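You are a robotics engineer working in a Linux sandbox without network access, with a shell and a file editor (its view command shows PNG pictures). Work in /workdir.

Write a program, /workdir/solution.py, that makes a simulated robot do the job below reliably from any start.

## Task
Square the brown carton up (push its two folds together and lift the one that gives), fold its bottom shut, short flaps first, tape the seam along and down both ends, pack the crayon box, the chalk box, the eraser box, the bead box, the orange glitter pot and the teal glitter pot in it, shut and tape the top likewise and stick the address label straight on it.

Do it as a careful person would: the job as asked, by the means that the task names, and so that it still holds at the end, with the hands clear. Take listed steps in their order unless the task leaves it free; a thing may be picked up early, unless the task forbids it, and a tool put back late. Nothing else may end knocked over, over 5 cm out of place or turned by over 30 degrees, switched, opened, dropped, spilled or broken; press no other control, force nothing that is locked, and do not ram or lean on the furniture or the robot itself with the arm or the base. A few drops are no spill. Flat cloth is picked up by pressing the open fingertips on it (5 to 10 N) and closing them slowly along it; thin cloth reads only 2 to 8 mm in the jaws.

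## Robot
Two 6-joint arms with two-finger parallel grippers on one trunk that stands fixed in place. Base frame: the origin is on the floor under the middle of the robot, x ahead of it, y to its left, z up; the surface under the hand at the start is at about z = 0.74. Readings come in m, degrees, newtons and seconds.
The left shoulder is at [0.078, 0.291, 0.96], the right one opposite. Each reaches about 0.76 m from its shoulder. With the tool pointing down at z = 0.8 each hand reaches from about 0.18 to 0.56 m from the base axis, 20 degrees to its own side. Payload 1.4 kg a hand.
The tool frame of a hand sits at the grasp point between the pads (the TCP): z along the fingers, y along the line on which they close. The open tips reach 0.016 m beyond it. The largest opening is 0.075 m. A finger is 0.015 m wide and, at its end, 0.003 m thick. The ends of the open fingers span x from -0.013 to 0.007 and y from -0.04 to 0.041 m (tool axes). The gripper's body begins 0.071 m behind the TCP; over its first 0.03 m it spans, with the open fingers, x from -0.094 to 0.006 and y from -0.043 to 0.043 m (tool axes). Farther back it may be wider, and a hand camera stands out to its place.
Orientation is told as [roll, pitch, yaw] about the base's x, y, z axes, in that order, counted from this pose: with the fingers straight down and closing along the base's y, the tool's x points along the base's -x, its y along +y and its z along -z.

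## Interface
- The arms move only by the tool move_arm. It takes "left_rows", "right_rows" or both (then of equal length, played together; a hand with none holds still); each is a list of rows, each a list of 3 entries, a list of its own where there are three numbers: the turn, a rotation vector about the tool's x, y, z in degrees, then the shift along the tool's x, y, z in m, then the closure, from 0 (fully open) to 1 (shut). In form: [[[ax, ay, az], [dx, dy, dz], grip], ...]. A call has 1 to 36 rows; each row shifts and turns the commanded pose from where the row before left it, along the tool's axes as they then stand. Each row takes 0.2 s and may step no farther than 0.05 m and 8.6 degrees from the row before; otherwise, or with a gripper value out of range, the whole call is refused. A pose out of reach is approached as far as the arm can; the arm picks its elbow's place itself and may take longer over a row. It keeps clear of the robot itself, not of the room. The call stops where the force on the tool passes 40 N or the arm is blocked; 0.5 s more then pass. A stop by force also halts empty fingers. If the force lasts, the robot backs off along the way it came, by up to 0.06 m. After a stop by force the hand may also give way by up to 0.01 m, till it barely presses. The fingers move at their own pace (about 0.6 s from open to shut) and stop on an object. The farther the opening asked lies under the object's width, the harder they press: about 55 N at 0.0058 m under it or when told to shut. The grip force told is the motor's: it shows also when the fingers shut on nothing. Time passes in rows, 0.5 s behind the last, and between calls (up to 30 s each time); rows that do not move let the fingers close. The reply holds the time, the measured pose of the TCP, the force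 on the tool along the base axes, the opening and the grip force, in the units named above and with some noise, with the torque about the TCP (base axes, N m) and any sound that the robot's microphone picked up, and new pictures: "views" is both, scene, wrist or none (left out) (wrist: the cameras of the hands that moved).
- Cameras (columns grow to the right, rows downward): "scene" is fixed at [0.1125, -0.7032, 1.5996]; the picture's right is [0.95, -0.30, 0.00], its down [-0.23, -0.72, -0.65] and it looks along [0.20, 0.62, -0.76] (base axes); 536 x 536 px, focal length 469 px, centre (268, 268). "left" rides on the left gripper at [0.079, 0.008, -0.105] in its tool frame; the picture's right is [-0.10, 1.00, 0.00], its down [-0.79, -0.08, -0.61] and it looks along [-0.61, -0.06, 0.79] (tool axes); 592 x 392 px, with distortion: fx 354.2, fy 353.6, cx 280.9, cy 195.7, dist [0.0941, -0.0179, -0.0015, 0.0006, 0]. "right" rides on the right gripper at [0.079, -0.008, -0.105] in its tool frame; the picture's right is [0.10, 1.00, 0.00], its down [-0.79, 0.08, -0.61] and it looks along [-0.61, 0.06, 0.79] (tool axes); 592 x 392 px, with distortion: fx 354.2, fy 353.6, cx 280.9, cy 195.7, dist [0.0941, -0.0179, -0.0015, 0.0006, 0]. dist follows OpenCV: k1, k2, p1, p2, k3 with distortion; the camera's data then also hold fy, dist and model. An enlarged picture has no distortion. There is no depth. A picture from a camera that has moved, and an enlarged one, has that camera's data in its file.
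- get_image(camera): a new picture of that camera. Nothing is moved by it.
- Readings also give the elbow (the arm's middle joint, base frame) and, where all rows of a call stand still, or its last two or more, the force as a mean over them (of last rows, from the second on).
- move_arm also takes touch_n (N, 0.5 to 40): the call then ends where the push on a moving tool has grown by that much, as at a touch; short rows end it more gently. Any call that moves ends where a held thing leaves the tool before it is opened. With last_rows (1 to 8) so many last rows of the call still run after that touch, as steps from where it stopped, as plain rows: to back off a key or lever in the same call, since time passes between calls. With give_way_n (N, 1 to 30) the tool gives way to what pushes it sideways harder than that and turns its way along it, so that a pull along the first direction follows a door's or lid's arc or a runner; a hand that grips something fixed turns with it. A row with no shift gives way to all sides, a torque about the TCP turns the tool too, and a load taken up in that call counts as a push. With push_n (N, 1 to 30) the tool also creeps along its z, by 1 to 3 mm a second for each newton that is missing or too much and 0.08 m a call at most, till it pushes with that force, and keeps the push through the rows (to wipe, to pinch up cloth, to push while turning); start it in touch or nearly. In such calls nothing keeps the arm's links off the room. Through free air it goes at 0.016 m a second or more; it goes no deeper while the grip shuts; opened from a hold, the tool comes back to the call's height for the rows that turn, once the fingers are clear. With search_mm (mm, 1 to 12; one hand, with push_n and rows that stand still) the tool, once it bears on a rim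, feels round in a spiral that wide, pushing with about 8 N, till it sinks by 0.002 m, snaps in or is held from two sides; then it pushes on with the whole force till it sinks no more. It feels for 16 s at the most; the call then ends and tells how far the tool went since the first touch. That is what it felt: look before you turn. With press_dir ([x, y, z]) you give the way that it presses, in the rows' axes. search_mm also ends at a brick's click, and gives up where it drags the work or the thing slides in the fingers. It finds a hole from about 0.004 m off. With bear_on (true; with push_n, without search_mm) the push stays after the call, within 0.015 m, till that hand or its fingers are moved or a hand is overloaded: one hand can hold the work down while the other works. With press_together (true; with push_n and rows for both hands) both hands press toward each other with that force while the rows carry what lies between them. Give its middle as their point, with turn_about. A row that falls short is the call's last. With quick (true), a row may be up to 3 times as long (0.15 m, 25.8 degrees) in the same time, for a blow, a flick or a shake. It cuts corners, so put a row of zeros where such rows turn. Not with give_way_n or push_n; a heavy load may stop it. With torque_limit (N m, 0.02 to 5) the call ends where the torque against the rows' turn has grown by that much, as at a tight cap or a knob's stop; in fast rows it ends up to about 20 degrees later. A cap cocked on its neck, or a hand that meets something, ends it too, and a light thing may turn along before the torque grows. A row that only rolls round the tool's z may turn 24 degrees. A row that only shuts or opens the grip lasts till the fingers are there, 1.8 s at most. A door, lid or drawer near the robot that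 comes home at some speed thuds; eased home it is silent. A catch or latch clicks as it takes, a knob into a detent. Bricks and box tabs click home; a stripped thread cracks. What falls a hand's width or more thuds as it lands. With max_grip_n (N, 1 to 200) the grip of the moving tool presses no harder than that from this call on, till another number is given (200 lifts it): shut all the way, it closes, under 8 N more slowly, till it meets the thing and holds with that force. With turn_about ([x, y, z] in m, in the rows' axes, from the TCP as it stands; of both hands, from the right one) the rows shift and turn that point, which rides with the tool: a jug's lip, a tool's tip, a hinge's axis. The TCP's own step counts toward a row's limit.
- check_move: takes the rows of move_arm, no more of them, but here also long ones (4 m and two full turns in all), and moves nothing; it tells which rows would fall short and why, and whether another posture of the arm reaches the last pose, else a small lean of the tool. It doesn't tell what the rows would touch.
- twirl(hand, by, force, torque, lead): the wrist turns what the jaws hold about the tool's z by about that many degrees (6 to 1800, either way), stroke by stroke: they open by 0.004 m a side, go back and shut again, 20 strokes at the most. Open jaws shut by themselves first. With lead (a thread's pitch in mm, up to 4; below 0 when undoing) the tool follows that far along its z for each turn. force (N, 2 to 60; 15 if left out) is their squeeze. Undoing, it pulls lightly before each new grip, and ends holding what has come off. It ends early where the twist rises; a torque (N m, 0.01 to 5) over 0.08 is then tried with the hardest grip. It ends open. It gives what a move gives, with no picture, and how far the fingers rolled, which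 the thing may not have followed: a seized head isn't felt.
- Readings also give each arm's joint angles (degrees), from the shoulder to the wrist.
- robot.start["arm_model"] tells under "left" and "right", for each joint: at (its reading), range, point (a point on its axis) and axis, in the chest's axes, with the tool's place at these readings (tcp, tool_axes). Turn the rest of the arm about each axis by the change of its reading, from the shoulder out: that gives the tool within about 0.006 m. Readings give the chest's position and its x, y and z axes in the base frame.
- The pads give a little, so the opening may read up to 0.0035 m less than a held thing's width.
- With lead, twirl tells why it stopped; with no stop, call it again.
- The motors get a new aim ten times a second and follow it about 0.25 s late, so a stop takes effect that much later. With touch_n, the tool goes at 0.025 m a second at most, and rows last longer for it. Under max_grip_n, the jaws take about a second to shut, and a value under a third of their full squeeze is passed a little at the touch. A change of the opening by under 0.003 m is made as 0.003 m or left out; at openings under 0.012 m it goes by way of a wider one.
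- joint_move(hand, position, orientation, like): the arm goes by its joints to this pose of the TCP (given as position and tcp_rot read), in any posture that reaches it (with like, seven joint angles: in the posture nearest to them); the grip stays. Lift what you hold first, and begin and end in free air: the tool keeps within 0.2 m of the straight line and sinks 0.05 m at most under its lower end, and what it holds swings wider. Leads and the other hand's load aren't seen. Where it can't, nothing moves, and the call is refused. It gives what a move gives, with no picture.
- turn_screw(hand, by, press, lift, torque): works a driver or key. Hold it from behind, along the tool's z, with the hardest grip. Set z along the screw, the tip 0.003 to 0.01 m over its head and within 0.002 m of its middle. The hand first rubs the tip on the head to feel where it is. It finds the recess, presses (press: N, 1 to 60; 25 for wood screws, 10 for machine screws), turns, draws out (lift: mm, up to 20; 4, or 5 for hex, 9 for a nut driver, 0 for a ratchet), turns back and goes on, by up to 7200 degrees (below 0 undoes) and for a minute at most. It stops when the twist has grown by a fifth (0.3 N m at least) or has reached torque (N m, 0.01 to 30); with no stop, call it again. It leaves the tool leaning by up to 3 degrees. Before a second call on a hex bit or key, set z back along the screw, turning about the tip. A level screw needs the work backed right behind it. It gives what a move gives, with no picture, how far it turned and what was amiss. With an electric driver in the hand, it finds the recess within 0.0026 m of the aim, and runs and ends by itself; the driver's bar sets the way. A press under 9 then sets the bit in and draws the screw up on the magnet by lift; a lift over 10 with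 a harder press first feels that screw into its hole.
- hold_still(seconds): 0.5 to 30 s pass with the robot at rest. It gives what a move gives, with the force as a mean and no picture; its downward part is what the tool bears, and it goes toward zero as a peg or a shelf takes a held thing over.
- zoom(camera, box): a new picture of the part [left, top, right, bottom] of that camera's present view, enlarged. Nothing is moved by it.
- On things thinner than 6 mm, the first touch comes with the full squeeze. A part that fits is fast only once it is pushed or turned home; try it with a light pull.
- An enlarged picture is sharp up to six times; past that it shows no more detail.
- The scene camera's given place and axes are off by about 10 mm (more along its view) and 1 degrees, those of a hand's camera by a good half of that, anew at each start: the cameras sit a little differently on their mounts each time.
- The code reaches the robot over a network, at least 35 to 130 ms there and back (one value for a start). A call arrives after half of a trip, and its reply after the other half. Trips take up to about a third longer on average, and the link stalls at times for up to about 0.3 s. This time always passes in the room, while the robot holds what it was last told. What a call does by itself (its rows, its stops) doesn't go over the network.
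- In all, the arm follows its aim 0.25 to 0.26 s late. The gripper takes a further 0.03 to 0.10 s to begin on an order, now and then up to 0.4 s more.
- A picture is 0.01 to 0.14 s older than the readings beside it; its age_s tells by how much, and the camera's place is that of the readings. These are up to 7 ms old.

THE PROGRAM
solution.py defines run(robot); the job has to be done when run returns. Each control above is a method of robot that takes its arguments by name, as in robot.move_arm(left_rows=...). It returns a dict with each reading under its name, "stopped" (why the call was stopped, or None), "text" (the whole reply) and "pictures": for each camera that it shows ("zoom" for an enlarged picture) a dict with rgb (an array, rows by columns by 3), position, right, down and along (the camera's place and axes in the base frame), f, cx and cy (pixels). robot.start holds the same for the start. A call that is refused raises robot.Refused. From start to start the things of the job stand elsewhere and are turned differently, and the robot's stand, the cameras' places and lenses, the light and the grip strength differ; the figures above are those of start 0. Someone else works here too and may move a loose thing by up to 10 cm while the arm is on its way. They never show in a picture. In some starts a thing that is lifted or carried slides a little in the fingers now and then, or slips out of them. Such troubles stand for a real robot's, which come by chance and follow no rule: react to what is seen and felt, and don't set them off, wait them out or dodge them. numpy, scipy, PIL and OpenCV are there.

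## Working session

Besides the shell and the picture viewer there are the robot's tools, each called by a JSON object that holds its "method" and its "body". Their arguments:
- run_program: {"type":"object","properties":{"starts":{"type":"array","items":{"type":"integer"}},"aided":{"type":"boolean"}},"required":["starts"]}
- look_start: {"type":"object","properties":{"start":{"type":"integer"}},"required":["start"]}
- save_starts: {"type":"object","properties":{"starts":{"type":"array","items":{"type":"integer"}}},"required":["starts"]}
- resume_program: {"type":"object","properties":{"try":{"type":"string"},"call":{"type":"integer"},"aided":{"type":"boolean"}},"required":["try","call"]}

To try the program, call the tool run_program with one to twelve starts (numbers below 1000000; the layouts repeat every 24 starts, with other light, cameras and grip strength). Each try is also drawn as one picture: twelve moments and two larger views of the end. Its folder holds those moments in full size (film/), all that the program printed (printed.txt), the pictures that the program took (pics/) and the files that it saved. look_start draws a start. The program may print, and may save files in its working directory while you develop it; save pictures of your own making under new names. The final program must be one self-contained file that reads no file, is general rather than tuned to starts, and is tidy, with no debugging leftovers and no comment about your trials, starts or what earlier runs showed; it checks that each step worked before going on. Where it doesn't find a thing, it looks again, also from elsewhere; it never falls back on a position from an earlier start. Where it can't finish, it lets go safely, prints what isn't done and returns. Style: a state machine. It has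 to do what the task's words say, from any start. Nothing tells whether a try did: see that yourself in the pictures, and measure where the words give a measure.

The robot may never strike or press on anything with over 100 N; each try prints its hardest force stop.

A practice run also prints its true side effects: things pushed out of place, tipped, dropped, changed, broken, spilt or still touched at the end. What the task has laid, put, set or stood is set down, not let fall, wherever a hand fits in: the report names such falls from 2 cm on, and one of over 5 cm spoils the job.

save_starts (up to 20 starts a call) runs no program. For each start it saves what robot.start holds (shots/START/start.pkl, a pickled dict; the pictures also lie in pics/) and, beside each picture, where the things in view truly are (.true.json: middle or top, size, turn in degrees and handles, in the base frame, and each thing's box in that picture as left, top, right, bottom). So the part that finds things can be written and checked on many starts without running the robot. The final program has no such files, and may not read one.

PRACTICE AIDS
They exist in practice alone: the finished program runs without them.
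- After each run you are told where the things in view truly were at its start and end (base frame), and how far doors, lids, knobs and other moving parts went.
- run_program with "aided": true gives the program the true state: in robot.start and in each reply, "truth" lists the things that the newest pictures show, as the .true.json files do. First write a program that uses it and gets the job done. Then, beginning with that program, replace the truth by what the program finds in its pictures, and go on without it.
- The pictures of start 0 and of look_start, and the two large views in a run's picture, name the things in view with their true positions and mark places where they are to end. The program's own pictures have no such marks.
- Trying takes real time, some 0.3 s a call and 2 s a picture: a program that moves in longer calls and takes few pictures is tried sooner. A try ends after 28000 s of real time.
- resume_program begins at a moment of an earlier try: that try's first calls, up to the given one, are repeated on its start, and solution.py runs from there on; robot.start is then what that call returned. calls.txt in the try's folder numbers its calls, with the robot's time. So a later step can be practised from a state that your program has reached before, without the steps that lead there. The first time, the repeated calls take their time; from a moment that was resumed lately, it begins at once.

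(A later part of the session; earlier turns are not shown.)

```bash
cd /workdir && cat src/g7_see.py
```

```text
# ---------------------------------------------------------------- finding things
#
# A thing is found by painting its outline over a picture and moving it until it covers its own colours.

def tint(own, otherwise=0.3, background=is_table):
    """Evidence for a thing in each pixel: 1 for its own colour, -1 for the background's."""
    return lambda rgb: np.where(own(rgb), 1, np.where(background(rgb), -1, otherwise)).astype(np.float32)


def hued(hues, saturations, values=(45, 999)):
    return lambda rgb: coloured(rgb, hues, saturations, values)


def is_bright_green(rgb):
    return coloured(rgb, (105, 160), (.28, 1)) & (rgb[..., 1] - (rgb[..., 0] + rgb[..., 2]) / 2 > 41)


def is_orange(rgb):
    return coloured(rgb, (14, 35), (.57, 1), (150, 999)) | coloured(rgb, (14, 27), (.46, 1), (170, 999))


def is_yellow(rgb):
    return coloured(rgb, (41, 70), (.38, 1), (45, 999)) | coloured(rgb, (45, 62), (.3, 1), (160, 999))


def is_white(rgb):
    return coloured(rgb, (0, 360), (0, .2), (135, 999)) & ~is_table(rgb)


def drum(x, y, radius, low, high):
    return np.array([vec(x + radius * cos(a), y + radius * sin(a), z) for a in range(0, 360, 20) for z in (low, high)])


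def brick(low, high, frame=BASE):
    return corners_of(block(frame, low, high))


# A look has layers, each a tint and the convex parts that have it, and the ways that the thing may be turned.
Look = namedtuple("Look", "layers yaws")
COLOURS = {"crayon box": is_yellow, "chalk box": is_bright_green,
           "eraser box": hued((250, 285), (.2, 1)), "bead box": hued((318, 352), (.14, .6)),
           "orange glitter pot": is_orange, "teal glitter pot": hued((174, 196), (.38, 1))}
CARD_FACE = Pose(np.zeros(3), rot(Y, 25))
LOOKS = {name: Look([(tint(COLOURS[name]), [drum(0, 0, good.size[0] / 2, 0, good.size[2]) if is_round(good) else rim(good)])],
                    [0] if is_round(good) else range(0, 180, 10)) for name, good in GOODS.items()}
LOOKS["gun"] = Look([(tint(hued((348, 372), (.42, 1)), -.6),
                      [drum(.032, .009, .034, .052, .056), brick((-.153, -.028, .013), (-.028, -.006, .045))])], range(0, 360, 8))
LOOKS["feeder"] = Look([(tint(hued((190, 260), (.08, .6), (10, 130)), 0), [brick((-.031, -.058, 0), (.083, .058, .072))]),
                        (tint(is_white, -.6), [brick((*-LABEL / 2, .075), (*LABEL / 2, .075))])], range(0, 360, 10))
LOOKS["card"] = Look([(tint(is_white, .5), [brick((0, -.21, 0), (.003, .21, .297), CARD_FACE)])], range(-40, 41, 10))
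BROWN = hued((14, 50), (.24, .9), (25, 999))
BOARD, LABELLED_BOARD = tint(BROWN, -.1, lambda rgb: is_table(rgb) | is_white(rgb)), tint(BROWN, 0)

Fit = namedtuple("Fit", "found own contrast seen")
UNSEEN = Fit(None, 0.0, 0.0, 0.0)


def merit(fit):
    return fit.own * fit.contrast


class View:
    """A picture redrawn round a point, as evidence for the layers of a look."""

    SIZE = 200

    def __init__(self, camera, middle, radius, tints):
        away = middle - camera.pose.p
        self.pose = Pose(camera.pose.p, axes(away, x=camera.pose.R[:, 0]))
        self.f = self.SIZE / 2 * np.sqrt(max(dot(away, away) / radius ** 2 - 1, .7))
        across = (np.arange(self.SIZE) - (self.SIZE - 1) / 2) / self.f
        spots = self.pose @ np.stack(np.broadcast_arrays(across, across[:, None], 1.0), -1)
        self.rgb, self.seen = camera.colours(spots)
        self.evidence = [test(self.rgb) * self.seen for test in tints]

    def project(self, points):
        local = self.pose.local(points)
        return local[..., :2] * (self.f / np.maximum(local[..., 2:], .02)) + (self.SIZE - 1) / 2

    def masks(self, layers):
        picture = np.zeros((self.SIZE, self.SIZE), np.uint8)
        for number, parts in enumerate(layers, 1):
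            for part in parts:
                cv2.fillConvexPoly(picture, cv2.convexHull((16 * self.project(part) + .5).astype(np.int32)), number, shift=4)
        return [(picture == number + 1).view(np.uint8) for number in range(len(layers))]

    def score(self, layers):
        return sum(cv2.mean(evidence, mask)[0] * cv2.countNonZero(mask)
                   for evidence, mask in zip(self.evidence, self.masks(layers)))

    def evidence_round(self, layers):
        """For the last layer: the evidence within its outline and round it, and how much of it is seen."""
        mask = self.masks(layers)[-1]
        ring = cv2.dilate(mask, np.ones((17, 17), np.uint8)) > cv2.dilate(mask, np.ones((5, 5), np.uint8))
        within = self.evidence[-1][(mask > 0) & self.seen]
        return within, self.evidence[-1][ring & self.seen], len(within) / max(mask.sum(), 1)


def judged(views, found, layers):
    within, ring, seen = zip(*(view.evidence_round(layers) for view in views))
    within, ring = np.concatenate(within), np.concatenate(ring)
    if min(len(within), len(ring)) < 20:
        return UNSEEN
    return Fit(found, (within == 1).mean(), within.mean() - ring.mean(), sum(seen))


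def search(score, spread, rounds=20):
    """The numbers with the highest score, sought at random in a cloud that narrows round the best ones."""
    random, size = np.random.default_rng(0), 12 + 4 * len(spread)
    weights = np.log(size // 4 + .5) - np.log(np.arange(1, size // 4 + 1))
    weights /= weights.sum()
    best, cloud = np.zeros(len(spread)), np.diag(np.square(spread) + 1e-14)
    for _ in range(rounds):
        steps = random.normal(size=(size, len(spread))) @ np.linalg.cholesky(cloud).T
        good = steps[np.argsort([-score(best + step) for step in steps])[:len(weights)]]
        best, cloud = best + weights @ good, .5 * cloud + .5 * good.T @ (good * weights[:, None])
    return best


def layers_at(look, place):
    return [[place @ part for part in parts] for _, parts in look.layers]


def views_of(cameras, points, margin, tints):
    middle = (points.min(0) + points.max(0)) / 2
    return [View(camera, middle, np.linalg.norm(points - middle, axis=1).max() + margin, tints) for camera in cameras]


def locate(cameras, look, place, spread=.01, turns=(0,)):
    """Where a thing lies that is near a place, turned from it by about one of these angles."""
    anchor = place @ look.layers[0][1][0].mean(0)
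    starts = [place.turned(rot(Z, turn), anchor) for turn in turns]
    points = np.vstack([part for start in starts for parts in layers_at(look, start) for part in parts])
    views = views_of(cameras, points, .01 + 2 * spread, [test for test, _ in look.layers])

    def score(place):
        return sum(view.score(layers_at(look, place)) for view in views)

    def varied(x):
        return start.turned(rot(Z, x[2]), anchor).shifted(vec(x[0], x[1], 0))

    start = max(starts, key=score)
    found = varied(search(lambda x: score(varied(x)), (spread, spread, 8.0 * (len(look.yaws) > 1))))
    return judged(views, found, layers_at(look, found))


def spot(camera, look):
    """The likeliest place of a thing anywhere in a picture."""
    test, (part, *_) = look.layers[0]
    anchor, step = part.mean(0), .002
    size = np.sqrt(part[:, :2].var(0).mean())
    points = grid((.1, -.75), (1.05, .75), step, TABLE + (part[:, 2].max() + anchor[2]) / 2)
    colours, seen = camera.colours(points)
    own = cv2.resize(((test(colours) == 1) & seen).astype(np.float32), None, fx=.5, fy=.5, interpolation=cv2.INTER_AREA)
    points = points[:2 * own.shape[0]:2, :2 * own.shape[1]:2]
    density = cv2.GaussianBlur(own, (0, 0), .35 * size / step) - cv2.GaussianBlur(own, (0, 0), size / step)
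    fits = []
    for _ in range(3):
        at = points[np.unravel_index(density.argmax(), density.shape)]
        density[np.linalg.norm(points - at, axis=-1) < 2 * size] = 0
        fit = locate([camera], look, level(*(at - anchor)[:2], TABLE, 0), size / 3, look.yaws)
        fits.append(fit if fit is UNSEEN else locate([camera], look, fit.found, size / 6, (0, 90)[:1 + (len(look.yaws) == 18)]))
    return max(fits, key=lambda fit: merit(fit) * min(fit.seen / .4, 1))


def table_top(camera):
    """The corners of what a picture shows of the table. Each edge is where most rows of its green end."""
    points = grid((.1, -.9), (1.3, .9), .005, TABLE)
    colours, seen = camera.colours(points)
    green = is_table(colours) & seen
    shade = np.log((colours + 5) / np.median(colours[green], 0))
    pieces, _ = ndimage.label(ndimage.binary_opening(green & (np.ptp(shade, axis=-1) < .16), iterations=3))
    sizes = np.bincount(pieces.ravel())
    green = (pieces > 0) & (sizes[pieces] > sizes[1:].max() / 5)
    x, y = (np.where(green, points[..., k], np.nan) for k in range(2))
    x, y = x[:, green.any(0)], y[green.any(1)]
    (near, far), (right, left) = ((np.percentile(np.nanmin(side, k), 25), np.percentile(np.nanmax(side, k), 75))
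                                  for k, side in enumerate((x, y)))
    return vec((near, right), (far, right), (far, left), (near, left))


def grounded(carton):
    return carton._replace(pose=carton.pose.shifted((TABLE - panel_corners(carton)[..., 2].min()) * Z))


def panel_corners(carton):
    return np.array([corners_of(panel) for panel in carton.panels])


def open_edges(carton, eye):
    """Points on the edges of the upper flaps and on the corners of the walls, their directions,
    which of them lie on a cut edge that shows the board's flutes, and which are in sight."""
    panels = carton.panels
    frames, halves = stack([panel.pose for panel in panels]), np.array([panel.half for panel in panels])
    along = np.linspace(-.85, .85, 6)
    spots = vec(*[(0, t, 1) for t in np.linspace(-.9, .9, 20)], *[(0, s, t) for s in (1, -1) for t in along])
    points = frames.p[:8, None] + np.einsum("nij,nkj->nki", frames.R[:8], spots * halves[:8, None])
    directions = np.where(spots[:, 2:] == 1, frames.R[:8, None, :, 1], frames.R[:8, None, :, 2])
    points, directions = points.reshape(-1, 3), directions.reshape(-1, 3)
    start, end = (np.einsum("nji,nkj->nki", frames.R, p - frames.p[:, None]) for p in (points, eye[None]))
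    part = start[..., :1] / (start[..., :1] - end[..., :1] + 1e-9)
    crossed = (np.abs(start + part * (end - start))[..., 1:] < halves[:, None, 1:]).all(-1)
    cut = np.outer(np.arange(8) > 3, spots[:, 2] == 1).ravel()
    return points, directions, cut, ~(crossed & (np.abs(start[..., 0]) > .005) & (part[..., 0] > 0)).any(0)


def locate_carton(cameras, carton, spread=.012, turn=6.0, shear=0.0, bend=(6.0,) * 4, board=BOARD):
    """The carton as it stands or lies, from a guess and how far its place, corner and upper flaps may be off."""
    views = views_of(cameras, panel_corners(carton).reshape(-1, 3), .015 + 2 * spread, [board])
    slopes = [np.dstack(np.gradient(cv2.GaussianBlur(np.log(view.rgb.sum(-1) + 30), (0, 0), .9))[::-1]) * view.seen[..., None]
              for view in views]
    spreads = vec(spread, spread, turn, shear, *bend)

    def varied(x):
        pose = carton.pose.turned(rot(Z, x[2]), carton.pose.p).shifted(vec(x[0], x[1], 0))
        corner = np.clip(carton.corner + np.clip(x[3], -55, 55), 2, 178)
        return grounded(Carton(pose, corner, tuple(np.clip(carton.upper + x[4:], -40, 100).round(2)), carton.lower))

    def score(x, sharp=0.0):
        guess = varied(x)
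        total = sum(view.score([panel_corners(guess)]) for view in views) - 12 * np.sum(np.log1p((x / (spreads + 1e-6)) ** 2 / 2))
        for view, slope in zip(views, slopes) if sharp else ():
            points, directions, cut, shown = open_edges(guess, view.pose.p)
            pixels = view.project(points)
            along = unit(view.project(points + .01 * directions) - pixels)
            there = cv2.remap(slope, pixels[None].astype(np.float32), None, cv2.INTER_LINEAR)[0]
            step, flutes = np.abs(dot(there, along[:, ::-1] * vec(-1, 1))), np.abs(dot(there, along)) * cut
            total += sharp * (np.minimum(step / .06, 1) + 1.5 * np.minimum(flutes / .04, 1)) @ shown
        return total

    x = search(score, spreads, 16)
    for _ in range(3):
        before = x
        for side in np.argsort(bend)[::-1][:np.count_nonzero(bend)]:
            changes = [change for change in np.arange(-25, 101, 2.5) - carton.upper[side] if abs(change) <= 4 * bend[side]]
            x = max((x + (change - x[4 + side]) * np.eye(8)[4 + side] for change in changes), key=lambda x: score(x, 6))
        settled = np.abs(x - before).max() < 12
        fine = np.minimum(spreads, vec(.002, .002, 1, 1.5, 3, 3, 3, 3) * (1 if settled else 4))
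        x = x + search(lambda step: score(x + step, 6), fine, 12)
        if settled:
            break
    rivals = [varied(x)] + [varied(x)._replace(upper=SHUT)] * (min(bend) > 20)
    return max((judged(views, rival, [panel_corners(rival)]) for rival in rivals), key=merit)


def across_the_seam(camera, carton, points):
    """Colours at points of the carton's seam (middle row) and on bare board to both sides, and which are seen."""
    return camera.colours(carton.pose @ (points + vec(-.052, 0, .052)[:, None, None] * Y))


def tape_on_lid(camera, carton):
    """The part of the seam that shows tape, which from above is less blue than the board."""
    points = vec(*[(x, y, HINGE_HEIGHT[LEFT] + SKIN) for x in np.linspace(-.095, .095, 20) for y in (-.006, .006)])
    colours, seen = across_the_seam(camera, carton, points)
    blue = colours[..., 2] / (colours[..., 0] + 1)
    beside = np.where(seen, blue, 9)[::2].min(0)
    seen = seen[1] & (beside < 9)
    return (blue[1] < beside - .09)[seen].mean() if seen.mean() > .3 else np.nan


def tape_on_end(camera, carton, end):
    """The same for an end wall, where the tape has another hue than the board, or gleams."""
    points = vec(*[(end * END, y, HINGE_HEIGHT[LEFT] - z) for y in np.linspace(-.012, .012, 5) for z in (.012, .017, .022)])
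    colours, seen = across_the_seam(camera, carton, points)
    shades, seen = np.log(colours + 5), seen.all(0)
    red, green, blue = (shades[1] - shades[::2].mean(0)).T
    unlike = np.abs(green - red) / .05 + np.abs(blue - red) / .2 + red.clip(0) / .15
    return (unlike > 1.5)[seen].mean() if seen.mean() > .3 else np.nan


def is_sure(fit, seen=.5):
    return fit.own > .15 and fit.contrast > .8 and fit.seen > seen


def outline_of(name, place):
    """The block that the arms keep away from."""
    if name in GOODS:
        return solid(GOODS[name], place)
    return {"gun": block(place, (-.155, -.065, 0), (.155, .065, .06)), "feeder": block(place, (-.057, -.066, 0), (.091, .066, .08)),
            "card": block(place @ CARD_FACE, (0, -.21, 0), (.15, .21, .3))}[name]


class Eyes:
    """Knows where the things lie, and looks for them again when asked."""

    LOOKOUTS = (("left", .45, .35), ("right", .45, -.35), ("left", .6, .15), ("right", .6, -.1), ("left", .35, .1))

    def __init__(self, body):
        self.body, self.places, self.table = body, {}, None

    def on_table(self, points):
        """How far points lie within the table's edges."""
        return inside(self.table, points)

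    def note(self, name, place):
        self.places[name], self.body.things[name] = place, outline_of(name, place)
        return place

    def beside_carton(self, name, camera):
        """The picture, with what the carton may hide of one of the goods marked as unseen."""
        carton = self.body.things.get("carton")
        if name in GOODS and isinstance(carton, Carton):
            camera = camera.placed(camera.pose)
            camera.clear = camera.clear.copy()
            points = panel_corners(carton).reshape(-1, 3)
            if camera.pose.local(points)[:, 2].min() > .03:
                cv2.fillConvexPoly(camera.clear, cv2.convexHull(camera.project(points).astype(np.int32)), 0)
        return camera

    def overviews(self):
        """Pictures of the table: from the scene camera, and then from hands that are free to look round."""
        body = self.body
        body.park(*body.idle)
        camera = body.overview()
        if self.table is None:
            self.table = table_top(camera)
        yield camera.confine(self.table)
        for hand, x, y in self.LOOKOUTS:
            if hand in body.idle:
                camera = body.view(hand, vec(x, y, TABLE), .4)
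                body.park(hand)
                yield camera.confine(self.table)

    def seek(self, *names):
        """Look for things all over the table; give the names of those that were not found."""
        missing = list(names)
        for camera in self.overviews():
            for name in list(missing):
                fit = spot(self.beside_carton(name, camera), LOOKS[name]); seen(name, fit, [camera])
                if is_sure(fit, .4):
                    self.note(name, fit.found)
                    missing.remove(name)
            if not missing:
                break
        return missing

    def find(self, name):
        if self.seek(name):
            raise Trouble(f"the {name} is not to be seen")
        return self.places[name]

    def confirm(self, name, hand):
        """Whether a hand's camera, or else the scene camera, shows the thing about where it was; notes just where."""
        was, cameras = self.places[name], [self.body.picture(hand)]
        if name in GOODS:
            cameras.append(self.beside_carton(name, self.body.look(was.p, .12)))
        fit = locate(cameras, LOOKS[name], was, .006); seen(name, fit, cameras)
        if is_sure(fit, .2):
            return near(self.note(name, fit.found), was, .012, 8)
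        self.find(name)
        return False

    def gone(self, name, hand):
        """Whether bare table shows where one of the goods has just been seen."""
        layers = layers_at(LOOKS[name], self.places[name])
        cameras = [self.body.picture(hand), self.beside_carton(name, self.body.look(self.places[name].p, .12))]
        views = views_of(cameras, layers[0][0], .01, [LOOKS[name].layers[0][0]])
        within = np.concatenate([view.evidence_round(layers)[0] for view in views]); log("   gone?", len(within), np.round((within == -1).sum() / max(len(within), 1), 2))
        return (within == -1).sum() > .35 * len(within) + 50

    def flat(self, guess=None):
        """The frame of the flat carton: near a guess, or anywhere on the table."""
        body = self.body
        flat = guess and flat_from_edges([body.look(guess.p, .28)], guess)
        for camera in () if flat else self.overviews():
            flat = spot_flat(camera)
            close = flat and (body.look(flat.p, .28) if near(camera.pose, body.scene.pose, .1, 10) else camera)
            flat = flat and facing_of_flat(close, flat)
            flat = flat and (flat_from_edges([close], flat) or flat)
            if flat:
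                break
        if not flat:
            raise Trouble("the flat carton is not to be seen")
        body.things["carton"] = moved(FLAT, flat); seen("flat", flat, [])
        return flat

    def glance(self, guess, hand, **doubt):
        """The carton as the scene camera and a hand's camera show it just now; the guess if they do not."""
        cameras = [self.body.picture(hand), self.body.look(guess.pose.p + .03 * Z, .26)]
        fit = locate_carton(cameras, guess, spread=.011, turn=4, **doubt); seen("carton", fit, cameras, guess, doubt)
        self.body.things["carton"] = fit.found if fit.own > .6 and fit.contrast > 1.2 else guess
        return self.body.things["carton"]

    def carton(self, guesses, views=1, **doubt):
        """The carton as it is now, from the best of these guesses and at least so many views; None if it is like none."""
        body, guess = self.body, guesses[0]
        points = panel_corners(guess).reshape(-1, 3)
        body.things["carton"] = guess
        body.unblock(points)
        cameras = [body.look(points.mean(0), .26)]
        for hand in [None] + body.idle[::-1]:
            if hand:
                cameras.append(body.view(hand, guess.pose.p, .38, guess.pose.R @ vec(-SIDE[hand], 0, 1)))
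                body.park(hand)
            if len(cameras) < min(views, 1 + len(body.idle)):
                continue
            fit = max((locate_carton(cameras, other, **doubt) for other in guesses), key=merit); seen("carton", fit, cameras, guess, doubt)
            if fit.own > .62 and fit.contrast > 1.35 and fit.seen > .55:
                body.things["carton"] = fit.found
                return fit.found
        return None

    def tape_missing(self, carton):
        """Whether the seam or an end wall is seen to lack tape."""
        body = self.body
        parts = [tape_on_lid(body.look(carton.pose.p + .04 * Z, .15), carton)]
        for hand, end in zip(HANDS, (-1, 1)):
            camera = body.view(hand, carton.pose @ vec(end * END, 0, .025), .24, carton.pose.R @ vec(end, 0, .5)); keep(camera, "tape_" + hand); dump(camera, "tape_" + hand, carton=carton)
            parts.append(tape_on_end(camera, carton, end))
            body.park(hand)
        log("  tape seen", np.round(parts, 2))
        return (np.array(parts) < (.92, .4, .4)).any()

    def in_carton(self, name, carton):
        """Whether the left hand's camera, from over the carton, shows one of the goods in it."""
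        good, camera = GOODS[name], self.body.picture("left"); keep(camera, "in_" + name)
        colours, seen = camera.colours(carton.pose @ grid((-.1, -.07), (.1, .07), .003, FLOOR + good.goes_to[2] + good.size[2])); log("   in carton", (COLOURS[name](colours) & seen).sum(), seen.mean().round(2))
        return (COLOURS[name](colours) & seen).sum() > 8

    def label(self, place, slope=0.0):
        """The label near its place on the lid, sloping down to it by this much; None if it is not there."""
        sheet = brick((-LABEL[0], -LABEL[1] / 2, 0), (0, LABEL[1] / 2, 0), Pose(LABEL[0] / 2 * X, rot(Y, slope)))
        cameras = [self.body.look(place.p, .15)]
        for last in (False, True):
            if last:
                cameras.append(self.body.view("left", place.p, .3))
            fit = locate(cameras, Look([(tint(is_white, -.6), [sheet])], (0, 180)), place, .012); seen("label", fit, cameras, place)
            if fit.own > .5 and fit.seen > (.3 if last else .55):
                return fit.found
        return None

    def posture(self, guess):
        """The carton as it stands while it is being turned over. Its outline is the same either way up."""
        body = self.body
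        body.park(*HANDS)
        cameras = [body.look(guess.pose.p, .32)]
        for hand in HANDS:
            cameras.append(body.view(hand, guess.pose.p, .42, vec(-.5, SIDE[hand], .8)))
            body.park(hand)
        for spread, turn in ((.02, 8), (.06, 25)):
            fits = [locate_carton(cameras, carton, spread, turn, bend=(0,) * 4) for carton in postures(guess)[:2]]; [seen("carton", fit, cameras, guess, {}) for fit in fits]
            fit = max(fits, key=merit)
            if fit.own > .85 and fit.contrast > 1.4 and abs(merit(fits[0]) - merit(fits[1])) > .15:
                upright = fit is fits[0] and not tape_on_lid(cameras[0], fit.found) > .5; log("  tape on lid", tape_on_lid(cameras[0], fit.found))
                body.things["carton"] = postures(fit.found)[2] if upright else fit.found
                return body.things["carton"]
        raise Trouble("the carton is not as expected")
```

```bash
cd /workdir && cat src/h_job.py
```

```text
# ---------------------------------------------------------------- laying out the work

def work_spot(card, on_table):
    """The carton as it is to stand: in easy reach, well on the table and clear of the card."""
    def cost(carton):
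        return abs(carton.pose.p[0] - .47) + 10 * (max(.11 - on_table(carton.pose.p), 0) + max(.04 - gap(carton.hull, [card]), 0))

    return min((standing(x, -.05 - .5 * max(x - .47, 0), -37) for x in np.arange(.43, .531, .005)), key=cost)


def work_zones(carton, beside=.14):
    """What must be free round the carton, for the hands and for the gun."""
    ground = level(*carton.pose.p[:2], TABLE, carton.pose.yaw)
    return [block(ground, (-.2, -.14, 0), (.15, beside, .06)), block(ground, (-.2, -.04, 0), (.22, .04, .06))]


def squaring_room(body, flat, work):
    squaring = Squaring(body, flat)
    return min(squaring.room, StandingUp(body, "left", LEFT, squaring.lying(60), work._replace(corner=60)).room)


def squaring_spot(body, flat, work):
    """The place nearest to the flat carton where it can be squared and stood up."""
    places = [level(x, y, TABLE, yaw) for x in (.43, .45, .47, .49) for y in (0, .04, .08, .12) for yaw in (-100, -90, -80)]
    places = [place for place in places if gap(moved(FLAT, place), [body.things["card"]]) > .015]
    places.sort(key=lambda place: norm(place.p - flat.p) + .002 * abs(wrap(place.yaw - flat.yaw)))
    rooms = []
    for place in [flat] + places:
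        rooms.append(squaring_room(body, place, work))
        if rooms[-1] > (8 if place is flat else 11):
            break
    log("  squaring rooms", ints(rooms))
    return ([flat] + places)[int(np.argmax(rooms))]


# ---------------------------------------------------------------- the job

ANY_CARD = block(BASE, (.6, -.45, .7), (1.2, .4, 1.04))
SQUARE, LABEL_ON, GUN_BACK = "square the carton up", "stick the label on", "put the tape gun back"
SHUT_END = {end: f"fold the {end} shut and tape it" for end in ("bottom", "top")}
PACK = {name: f"pack the {name}" for name in GOODS}


class Job:
    """The state machine. Each state does one step, checks it and names the next state.

    After trouble the hands let go and draw back, and the state begins again with a new look."""

    TRIES = {"make_room": 16, "place_flat": 14, "square": 8, "stand_up": 10, "true_up": 6, "crease": 8, "centre": 12, "turn": 10, "pack": 12}
    AFTER_TROUBLE = {"square": "stand_up", "true_up": "stand_up", "fold": "review", "tape": "review", "check_tape": "review",
                     "lean": "review", "pack": "centre"}

    def __init__(self, robot):
        self.body = Body(robot)
        self.eyes = Eyes(self.body)
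        self.state, self.visits = "find_carton", Counter()
        self.todo = [SQUARE, SHUT_END["bottom"], *PACK.values(), SHUT_END["top"], LABEL_ON]
        self.flat = self.flat_goal = self.outcomes = self.carton = self.work = None
        self.gun_home = self.gun_rest = self.gun_grip = self.in_hand = self.labelling = None

    def step(self):
        self.visits[self.state] += 1
        if self.visits[self.state] > self.TRIES.get(self.state, 5):
            print(f"{self.state}: giving up")
            self.state = "return_gun" if GUN_BACK in self.todo and self.state != "return_gun" else None
            return
        try:
            self.state = getattr(self, self.state)()
        except Exception as trouble:
            print(f"{self.state}: {trouble}"); log("TROUBLE", self.state, trouble, where(trouble))
            self.state = self.AFTER_TROUBLE.get(self.state, self.state)
            self.recover()

    def recover(self):
        for _ in range(3):
            try:
                return self.let_go()
            except Exception as trouble:
                print(f"letting go: {trouble}"); log("TROUBLE", "let_go", trouble, where(trouble))

    def let_go(self):
        """Put down what is held, stop pressing, and draw the hands back."""
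        body = self.body
        if "gun" not in body.things and self.gun_rest is not None and holds_gun(body):
            self.lay_gun(self.gun_rest)
        if body.left.held is not None and body.left.width > .02:
            self.put_aside()
        for hand, arm in body.arms.items():
            arm.carry()
            body.move(**{hand: [FREE] + [closure(arm.width + .02)] * 3 * arm.pinching}, max_grip_n=200)
        for hand in HANDS:
            body.leave(hand)
        body.park(*HANDS)

    def done(self, step):
        if step in self.todo:
            self.todo.remove(step)
            self.visits.clear()

    @property
    def end(self):
        """The end of the carton that is being shut."""
        return "bottom" if SHUT_END["bottom"] in self.todo else "top"

    def see_carton(self, *guesses, **doubt):
        guesses, doubt["board"] = guesses or [self.carton], LABELLED_BOARD if self.labelling else BOARD
        carton = self.eyes.carton(guesses, **doubt) or self.eyes.carton(guesses, **{**doubt, "spread": .05, "turn": 20})
        if carton is None:
            raise Trouble("the carton is not as expected")
        self.carton = carton
        return carton

    # -------------------------------------------------------------- getting ready

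    def find_carton(self):
        body = self.body
        body.move(left=0.0, right=0.0)
        body.things["card"] = ANY_CARD
        self.flat = self.eyes.flat()
        self.eyes.seek("card")
        return "calibrate"

    def calibrate(self):
        body, sightings = self.body, {}
        for hand, arm in body.arms.items():
            sightings[hand] = []
            for pose in calibration_poses(body, hand, self.flat, 11):
                body.travel(hand, pose)
                body.wait(.5)
                camera = body.picture(hand)
                edges = aligned_on_flat(camera, self.flat)
                if edges is not None:
                    sightings[hand].append(Sighting(arm.q - WIND_UP * arm.strain, camera, edges))
            body.park(hand)
        before, self.flat = self.flat, self.eyes.flat(self.flat)
        camera = body.look(self.flat.p, .28)
        edges = aligned_on_flat(camera, self.flat)
        if not near(before, self.flat, .005, 1.5) or edges is None or min(map(len, sightings.values())) < 6:
            return "calibrate"
        self.flat, misfits = calibrate(body, self.flat, sightings, [Sighting(None, camera, edges)]); log("calibrated", {h: len(s) for h, s in sightings.items()}, np.round(misfits, 1), self.flat.p, self.flat.yaw)
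        return "survey"

    def survey(self):
        body, eyes = self.body, self.eyes
        eyes.table = None
        missing = eyes.seek("card", "gun", "feeder", *GOODS)
        if missing:
            raise Trouble("not to be seen: " + ", ".join(missing))
        self.work = work_spot(body.things["card"], eyes.on_table)
        self.flat = eyes.flat(self.flat)
        self.flat_goal = squaring_spot(body, self.flat, self.work); log("  work", self.work.pose.p, "flat", self.flat.p, round(self.flat.yaw), "->", self.flat_goal.p, round(self.flat_goal.yaw))
        return "shift_gun"

    def zones(self, beside=.14):
        """What must be kept free for the steps to come."""
        zones = work_zones(self.work, beside)
        if SQUARE in self.todo:
            zones += [moved(FLAT, frame) for frame in sliding_way(self.flat, self.flat_goal, FLAT, self.body.things["card"])]
            zones.append(block(self.flat_goal, (-.265, -.09, 0), (.225, .11, .06)))
        return zones

    def fetch_gun(self, grip=None):
        """Take the gun up in this grip, or in the plain one that reaches it."""
        body, eyes = self.body, self.eyes
        for _ in range(4):
            gun = eyes.places["gun"] if "gun" in body.things else eyes.find("gun")
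            chosen = grip or plain_grip(body, gun)
            over_gun(body, gun, chosen)
            if eyes.confirm("gun", "right") and take_gun(body, eyes.places["gun"], chosen):
                return chosen
            body.right.carry()
        raise Trouble("the tape gun could not be taken")

    def lay_gun(self, place):
        lay_gun(self.body, place)
        self.eyes.note("gun", place)
        if not self.eyes.confirm("gun", "right"):
            raise Trouble("the tape gun does not lie where it was put")

    def shift_gun(self):
        """Lay the gun out of the way, and turned so that it can be taken for taping."""
        body, eyes = self.body, self.eyes
        self.gun_grip = self.fetch_gun()
        self.gun_rest = eyes.places["gun"]
        if self.gun_home is None:
            self.gun_home = eyes.places["gun"]
            self.todo.append(GUN_BACK)
        self.gun_rest = gun_rest(body, self.gun_grip, self.zones() + body.surroundings, eyes.on_table)
        self.lay_gun(self.gun_rest)
        body.park("right")
        return "make_room"

    def take(self, name, to_pack):
        """Look at one of the goods closely and take it up; tell whether the jaws hold it."""
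        body, eyes = self.body, self.eyes
        body.travel("left", body.lookout("left", eyes.places[name].p, .2), 0)
        if not eyes.confirm(name, "left"):
            return False
        place = eyes.places[name]
        grip, room = best_grip(body, name, place, to_pack)
        if room < 4:
            if not to_pack:
                eyes.note(name, draw_in(body, name, place))
            return False
        over_good(body, name, place, grip)
        if eyes.gone(name, "left"):
            return False
        self.in_hand = name
        if not pick(body, name, place, grip):
            raise Trouble(f"the {name} is not held")
        return True

    def put_aside(self):
        body, good = self.body, GOODS[self.in_hand]
        spots = grid((.27, .18), (.6, .56), .02, TABLE).reshape(-1, 3)
        gaps = np.min([distance_to(zone, spots) for zone in self.zones(.17)] + [self.eyes.on_table(spots)], 0)
        place = set_aside(body, self.in_hand, spots[gaps > good.size[0] / 2 + .025, :2])
        self.eyes.note(self.in_hand, place)

    def make_room(self):
        """Move the goods that lie in the way of the work."""
        for name in GOODS:
            if name not in self.body.things:
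                self.eyes.find(name)
            if gap(self.body.things[name], self.zones(.17)) < .008:
                if self.take(name, False):
                    self.put_aside()
                return "make_room"
        self.body.park("left")
        return "place_flat"

    # -------------------------------------------------------------- opening the carton

    def place_flat(self):
        body = self.body
        self.flat = self.eyes.flat(self.flat)
        if near(self.flat, self.flat_goal, .01, 4) or squaring_room(body, self.flat, self.work) > 8:
            return "square"
        way = sliding_way(self.flat, self.flat_goal, FLAT, body.things["card"])
        self.flat = slide(body, way, FLAT, FLAT_PRESSES)
        body.things["carton"] = moved(FLAT, self.flat)
        body.park(*HANDS)
        return "place_flat"

    def square(self):
        body = self.body
        squaring = Squaring(body, self.flat)
        width, force = ((.012, 18), (.015, 21), (.009, 21))[(self.visits["square"] - 1) % 3]
        self.outcomes = [squaring.lying(60), squaring.lying(35, -.16), squaring.lying(4, -.18)]
        squaring.reach(width)
        if not near(self.eyes.flat(self.flat), self.flat, .006, 2) or not squaring.pop(force):
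            return "place_flat"
        body.things["carton"] = self.outcomes[0]
        squaring.open(); dbg("opened")
        return "stand_up"

    def stand_up(self):
        body = self.body
        body.park("right")
        tube = self.see_carton(*self.outcomes, spread=.025, shear=14)
        if not 15 < tube.corner < 165:
            return "place_flat"
        if tube.pose.R[2, 2] < .5:
            self.carton = self.work._replace(corner=tube.corner)
            self.outcomes = [self.carton, tube, *toppled(self.carton)]
            max((StandingUp(body, hand, LEFT, tube, self.carton) for hand in HANDS), key=lambda plan: min(plan.room, 3)).stand()
        return "true_up"

    def true_up(self):
        """Bring the tube to its spot and square it, with the far flap leaned in as a brace."""
        carton = self.see_carton(spread=.02, turn=10, shear=12)
        lean_far_flap(self.body, carton, truing_shapes(carton, self.work)); dbg("trued")
        self.carton = self.work.folded([FAR], 25)
        self.body.park("left")
        return "crease"

    def crease(self):
        body, carton = self.body, self.see_carton(shear=10, bend=(6, 15, 6, 6))
        if carton.upper[FAR] < 10 or abs(carton.corner - 90) > 16 or not near(carton.pose, self.work.pose, .03, 10):
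            return "true_up"
        if carton.upper[FAR] > 42 and abs(carton.corner - 90) < 9:
            self.done(SQUARE)
            return "centre"
        crease_far_flap(body, carton); dbg("creased")
        self.carton = body.things["carton"] = carton.folded([FAR], 60)._replace(corner=90.0)
        body.park("right")
        return "crease"

    # -------------------------------------------------------------- shutting and taping an end

    def fold(self):
        folding = Folding(self.body, self.eyes, self.carton._replace(corner=90.0))
        if self.carton.upper[LEFT] < 30:
            folding.short_flaps()
        folding.left_flap()
        self.carton = folding.right_flap()
        return "tape"

    def see_flaps(self):
        """See from all sides how the upper flaps stand; tell whether they are shut."""
        self.carton = self.carton._replace(upper=(70.0, 70.0, 25.0, 45.0))
        carton = self.see_carton(views=3, spread=.025, turn=10, shear=4, bend=(25,) * 4)
        if min(carton.upper[RIGHT:]) > 78:
            self.carton = carton._replace(upper=SHUT)
        return self.carton.upper == SHUT

    def review(self):
        return "check_tape" if self.see_flaps() else "centre"

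    def tape(self):
        body = self.body
        if not body.left.force.any():
            self.carton = hold_shut(body, self.eyes, self.carton)
        self.fetch_gun(REVERSED)
        carton = self.see_carton(spread=.008, turn=3, bend=(0, 0, 15, 15))
        if min(carton.upper) < 78:
            raise Trouble("the flaps are not shut")
        carton = self.carton = carton._replace(upper=SHUT)
        taping = Taping(body, carton)
        taping.begin(); dbg("begun")
        taping.hold_down(carton); dbg("held")
        taping.finish(); dbg("cut")
        self.lay_gun(self.gun_rest)
        body.move(left=[FREE, body.left.aimed.shifted(.04 * Z)])
        body.park(*HANDS)
        return "check_tape"

    def check_tape(self):
        if self.eyes.tape_missing(self.see_carton(bend=(0,) * 4)):
            self.see_flaps()
            return "centre"
        end = self.end
        self.done(SHUT_END[end])
        return "turn" if end == "bottom" else "label"

    def turn(self):
        """Tip the carton from its open flaps onto its end, and from there stand it on its bottom."""
        body = self.body
        carton = self.carton = self.eyes.posture(self.carton)
        if carton.pose.R[2, 2] < .5:
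            self.carton = standing(*self.work.pose.p[:2], self.work.pose.yaw, lower=SHUT)
            StandingUp(body, "right", FAR, carton, self.carton).stand()
        elif carton.lower == SHUT:
            if not near(carton.pose, self.work.pose, .01, 3.5):
                self.slide_carton(self.work.pose)
            return "centre"
        elif near(carton.pose, self.work.pose, .03, 12):
            self.carton = postures(carton)[1]
            tip_over(body, carton)
        else:
            self.slide_carton(self.work.pose)
        body.park(*HANDS)
        return "turn"

    def slide_carton(self, goal):
        """Slide the carton toward a place, or turn it on the spot if it is mainly turned from it."""
        body, carton = self.body, self.carton
        turn = wrap(goal.yaw - carton.pose.yaw)
        turning = norm((goal.p - carton.pose.p)[:2]) < min(.018, .003 * abs(turn))
        goal = level(*(carton.pose if turning else goal).p[:2], carton.pose.p[2], goal.yaw)
        shape = moved(carton.hull, carton.pose.inverse())
        way = sliding_way(carton.pose, goal, shape, body.things["card"])
        pose = slide(body, way, shape, couples(np.sign(turn)) if turning else CARTON_CLAMPS)
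        self.carton = body.things["carton"] = carton._replace(pose=pose)
        self.see_carton(bend=(6 * (carton.upper != SHUT),) * 4)

    def centre(self):
        if not near(self.carton.pose, self.work.pose, .018, 5.5):
            self.slide_carton(self.work.pose)
            return "centre"
        if self.end == "top" and set(PACK.values()) & set(self.todo):
            return "pack"
        if self.carton.upper == SHUT:
            return "tape"
        return "lean" if self.carton.upper[FAR] < 10 else "fold"

    def pack(self):
        body, eyes = self.body, self.eyes
        body.park("right")
        name = next(name for name, step in PACK.items() if step in self.todo)
        if name not in body.things and eyes.seek(name):
            body.travel("left", body.lookout("left", self.carton.pose.p, .3), 0)
            if not eyes.in_carton(name, self.carton):
                raise Trouble(f"the {name} is not to be seen")
            self.done(PACK[name])
            return "centre"
        to_pack = best_grip(body, name, eyes.places[name], True)[1] > 6
        if not self.take(name, to_pack):
            return "pack"
        if not to_pack:
            self.put_aside()
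            return "pack"
        put_in(body, self.carton, name)
        if eyes.in_carton(name, self.carton) or eyes.seek(name):
            self.done(PACK[name])
        self.see_carton(spread=.006, turn=3); inside_view(self)
        return "centre"

    def lean(self):
        self.body.park("left")
        lean_far_flap(self.body, self.carton)
        self.carton = self.carton.folded([FAR], 25)
        self.body.park("right")
        self.see_carton(bend=(6, 15, 6, 6))
        return "centre"

    # -------------------------------------------------------------- the label, and clearing up

    def label(self):
        body, eyes = self.body, self.eyes
        if not (self.labelling and self.labelling.taken):
            body.travel("right", body.lookout("right", eyes.places["feeder"].shifted(.075 * Z).p, .25))
            if not eyes.confirm("feeder", "right"):
                return "label"
            self.labelling = Labelling(body, eyes.places["feeder"].shifted(.075 * Z), self.carton)
            self.labelling.take(); label_view(self, self.labelling, "taken")
        return "stick_label"

    def stick_label(self):
        labelling = self.labelling
        if not labelling.taken:
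            return "smooth_label"
        labelling.bring(); label_view(self, labelling, "laid")
        for _ in range(3):
            laid = self.eyes.label(labelling.place, LAYING[2])
            if laid is None:
                self.labelling = None
                return "label"
            if near(laid, labelling.place, .02, 8):
                break
            labelling.correct(laid)
        labelling.stick()
        return "smooth_label"

    def see_label(self):
        """The label on the lid, and whether it lies straight and in its place."""
        before = self.labelling.carton.pose
        place = self.see_carton(bend=(0,) * 4).pose @ before.inverse() @ self.labelling.place
        label = self.eyes.label(place)
        if label is None:
            raise Trouble("the label is not on the lid")
        return label, near(label, place, .03, 10)

    def smooth_label(self):
        label, _ = self.see_label()
        smooth(self.body, self.carton, label)
        self.body.park(*HANDS); self.see_carton(bend=(0,) * 4); label_view(self, self.labelling, "smoothed")
        if self.see_label()[1]:
            self.done(LABEL_ON)
        return "return_gun"

    def return_gun(self):
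        body, carton = self.body, self.see_carton(bend=(0,) * 4)

        def in_the_way(shift):
            hull = Block(carton.hull.pose.shifted(shift), carton.hull.half)
            room = min(1000 * gun_room(self.gun_home, [hull]), grip_rooms(body, [self.gun_home], [self.gun_grip], [hull])[0] + 4)
            return room < (22 if shift.any() else 10) - 15 * (grip_rooms(body, [self.gun_home], [self.gun_grip])[0] < 18)

        shift = next(y * Y for y in np.arange(0, .3, .01) if y > .28 or not in_the_way(y * Y))
        if shift.any():
            self.slide_carton(carton.pose.shifted(shift))
            return "return_gun"
        self.fetch_gun(self.gun_grip)
        self.lay_gun(self.gun_home)
        body.park(*HANDS)
        self.done(GUN_BACK)
        return None


def run(robot):
    job = Job(robot)
    while job.state:
        job.step()
    print("Not done: " + "; ".join(job.todo) if job.todo else "The carton is packed, taped and labelled.")
```

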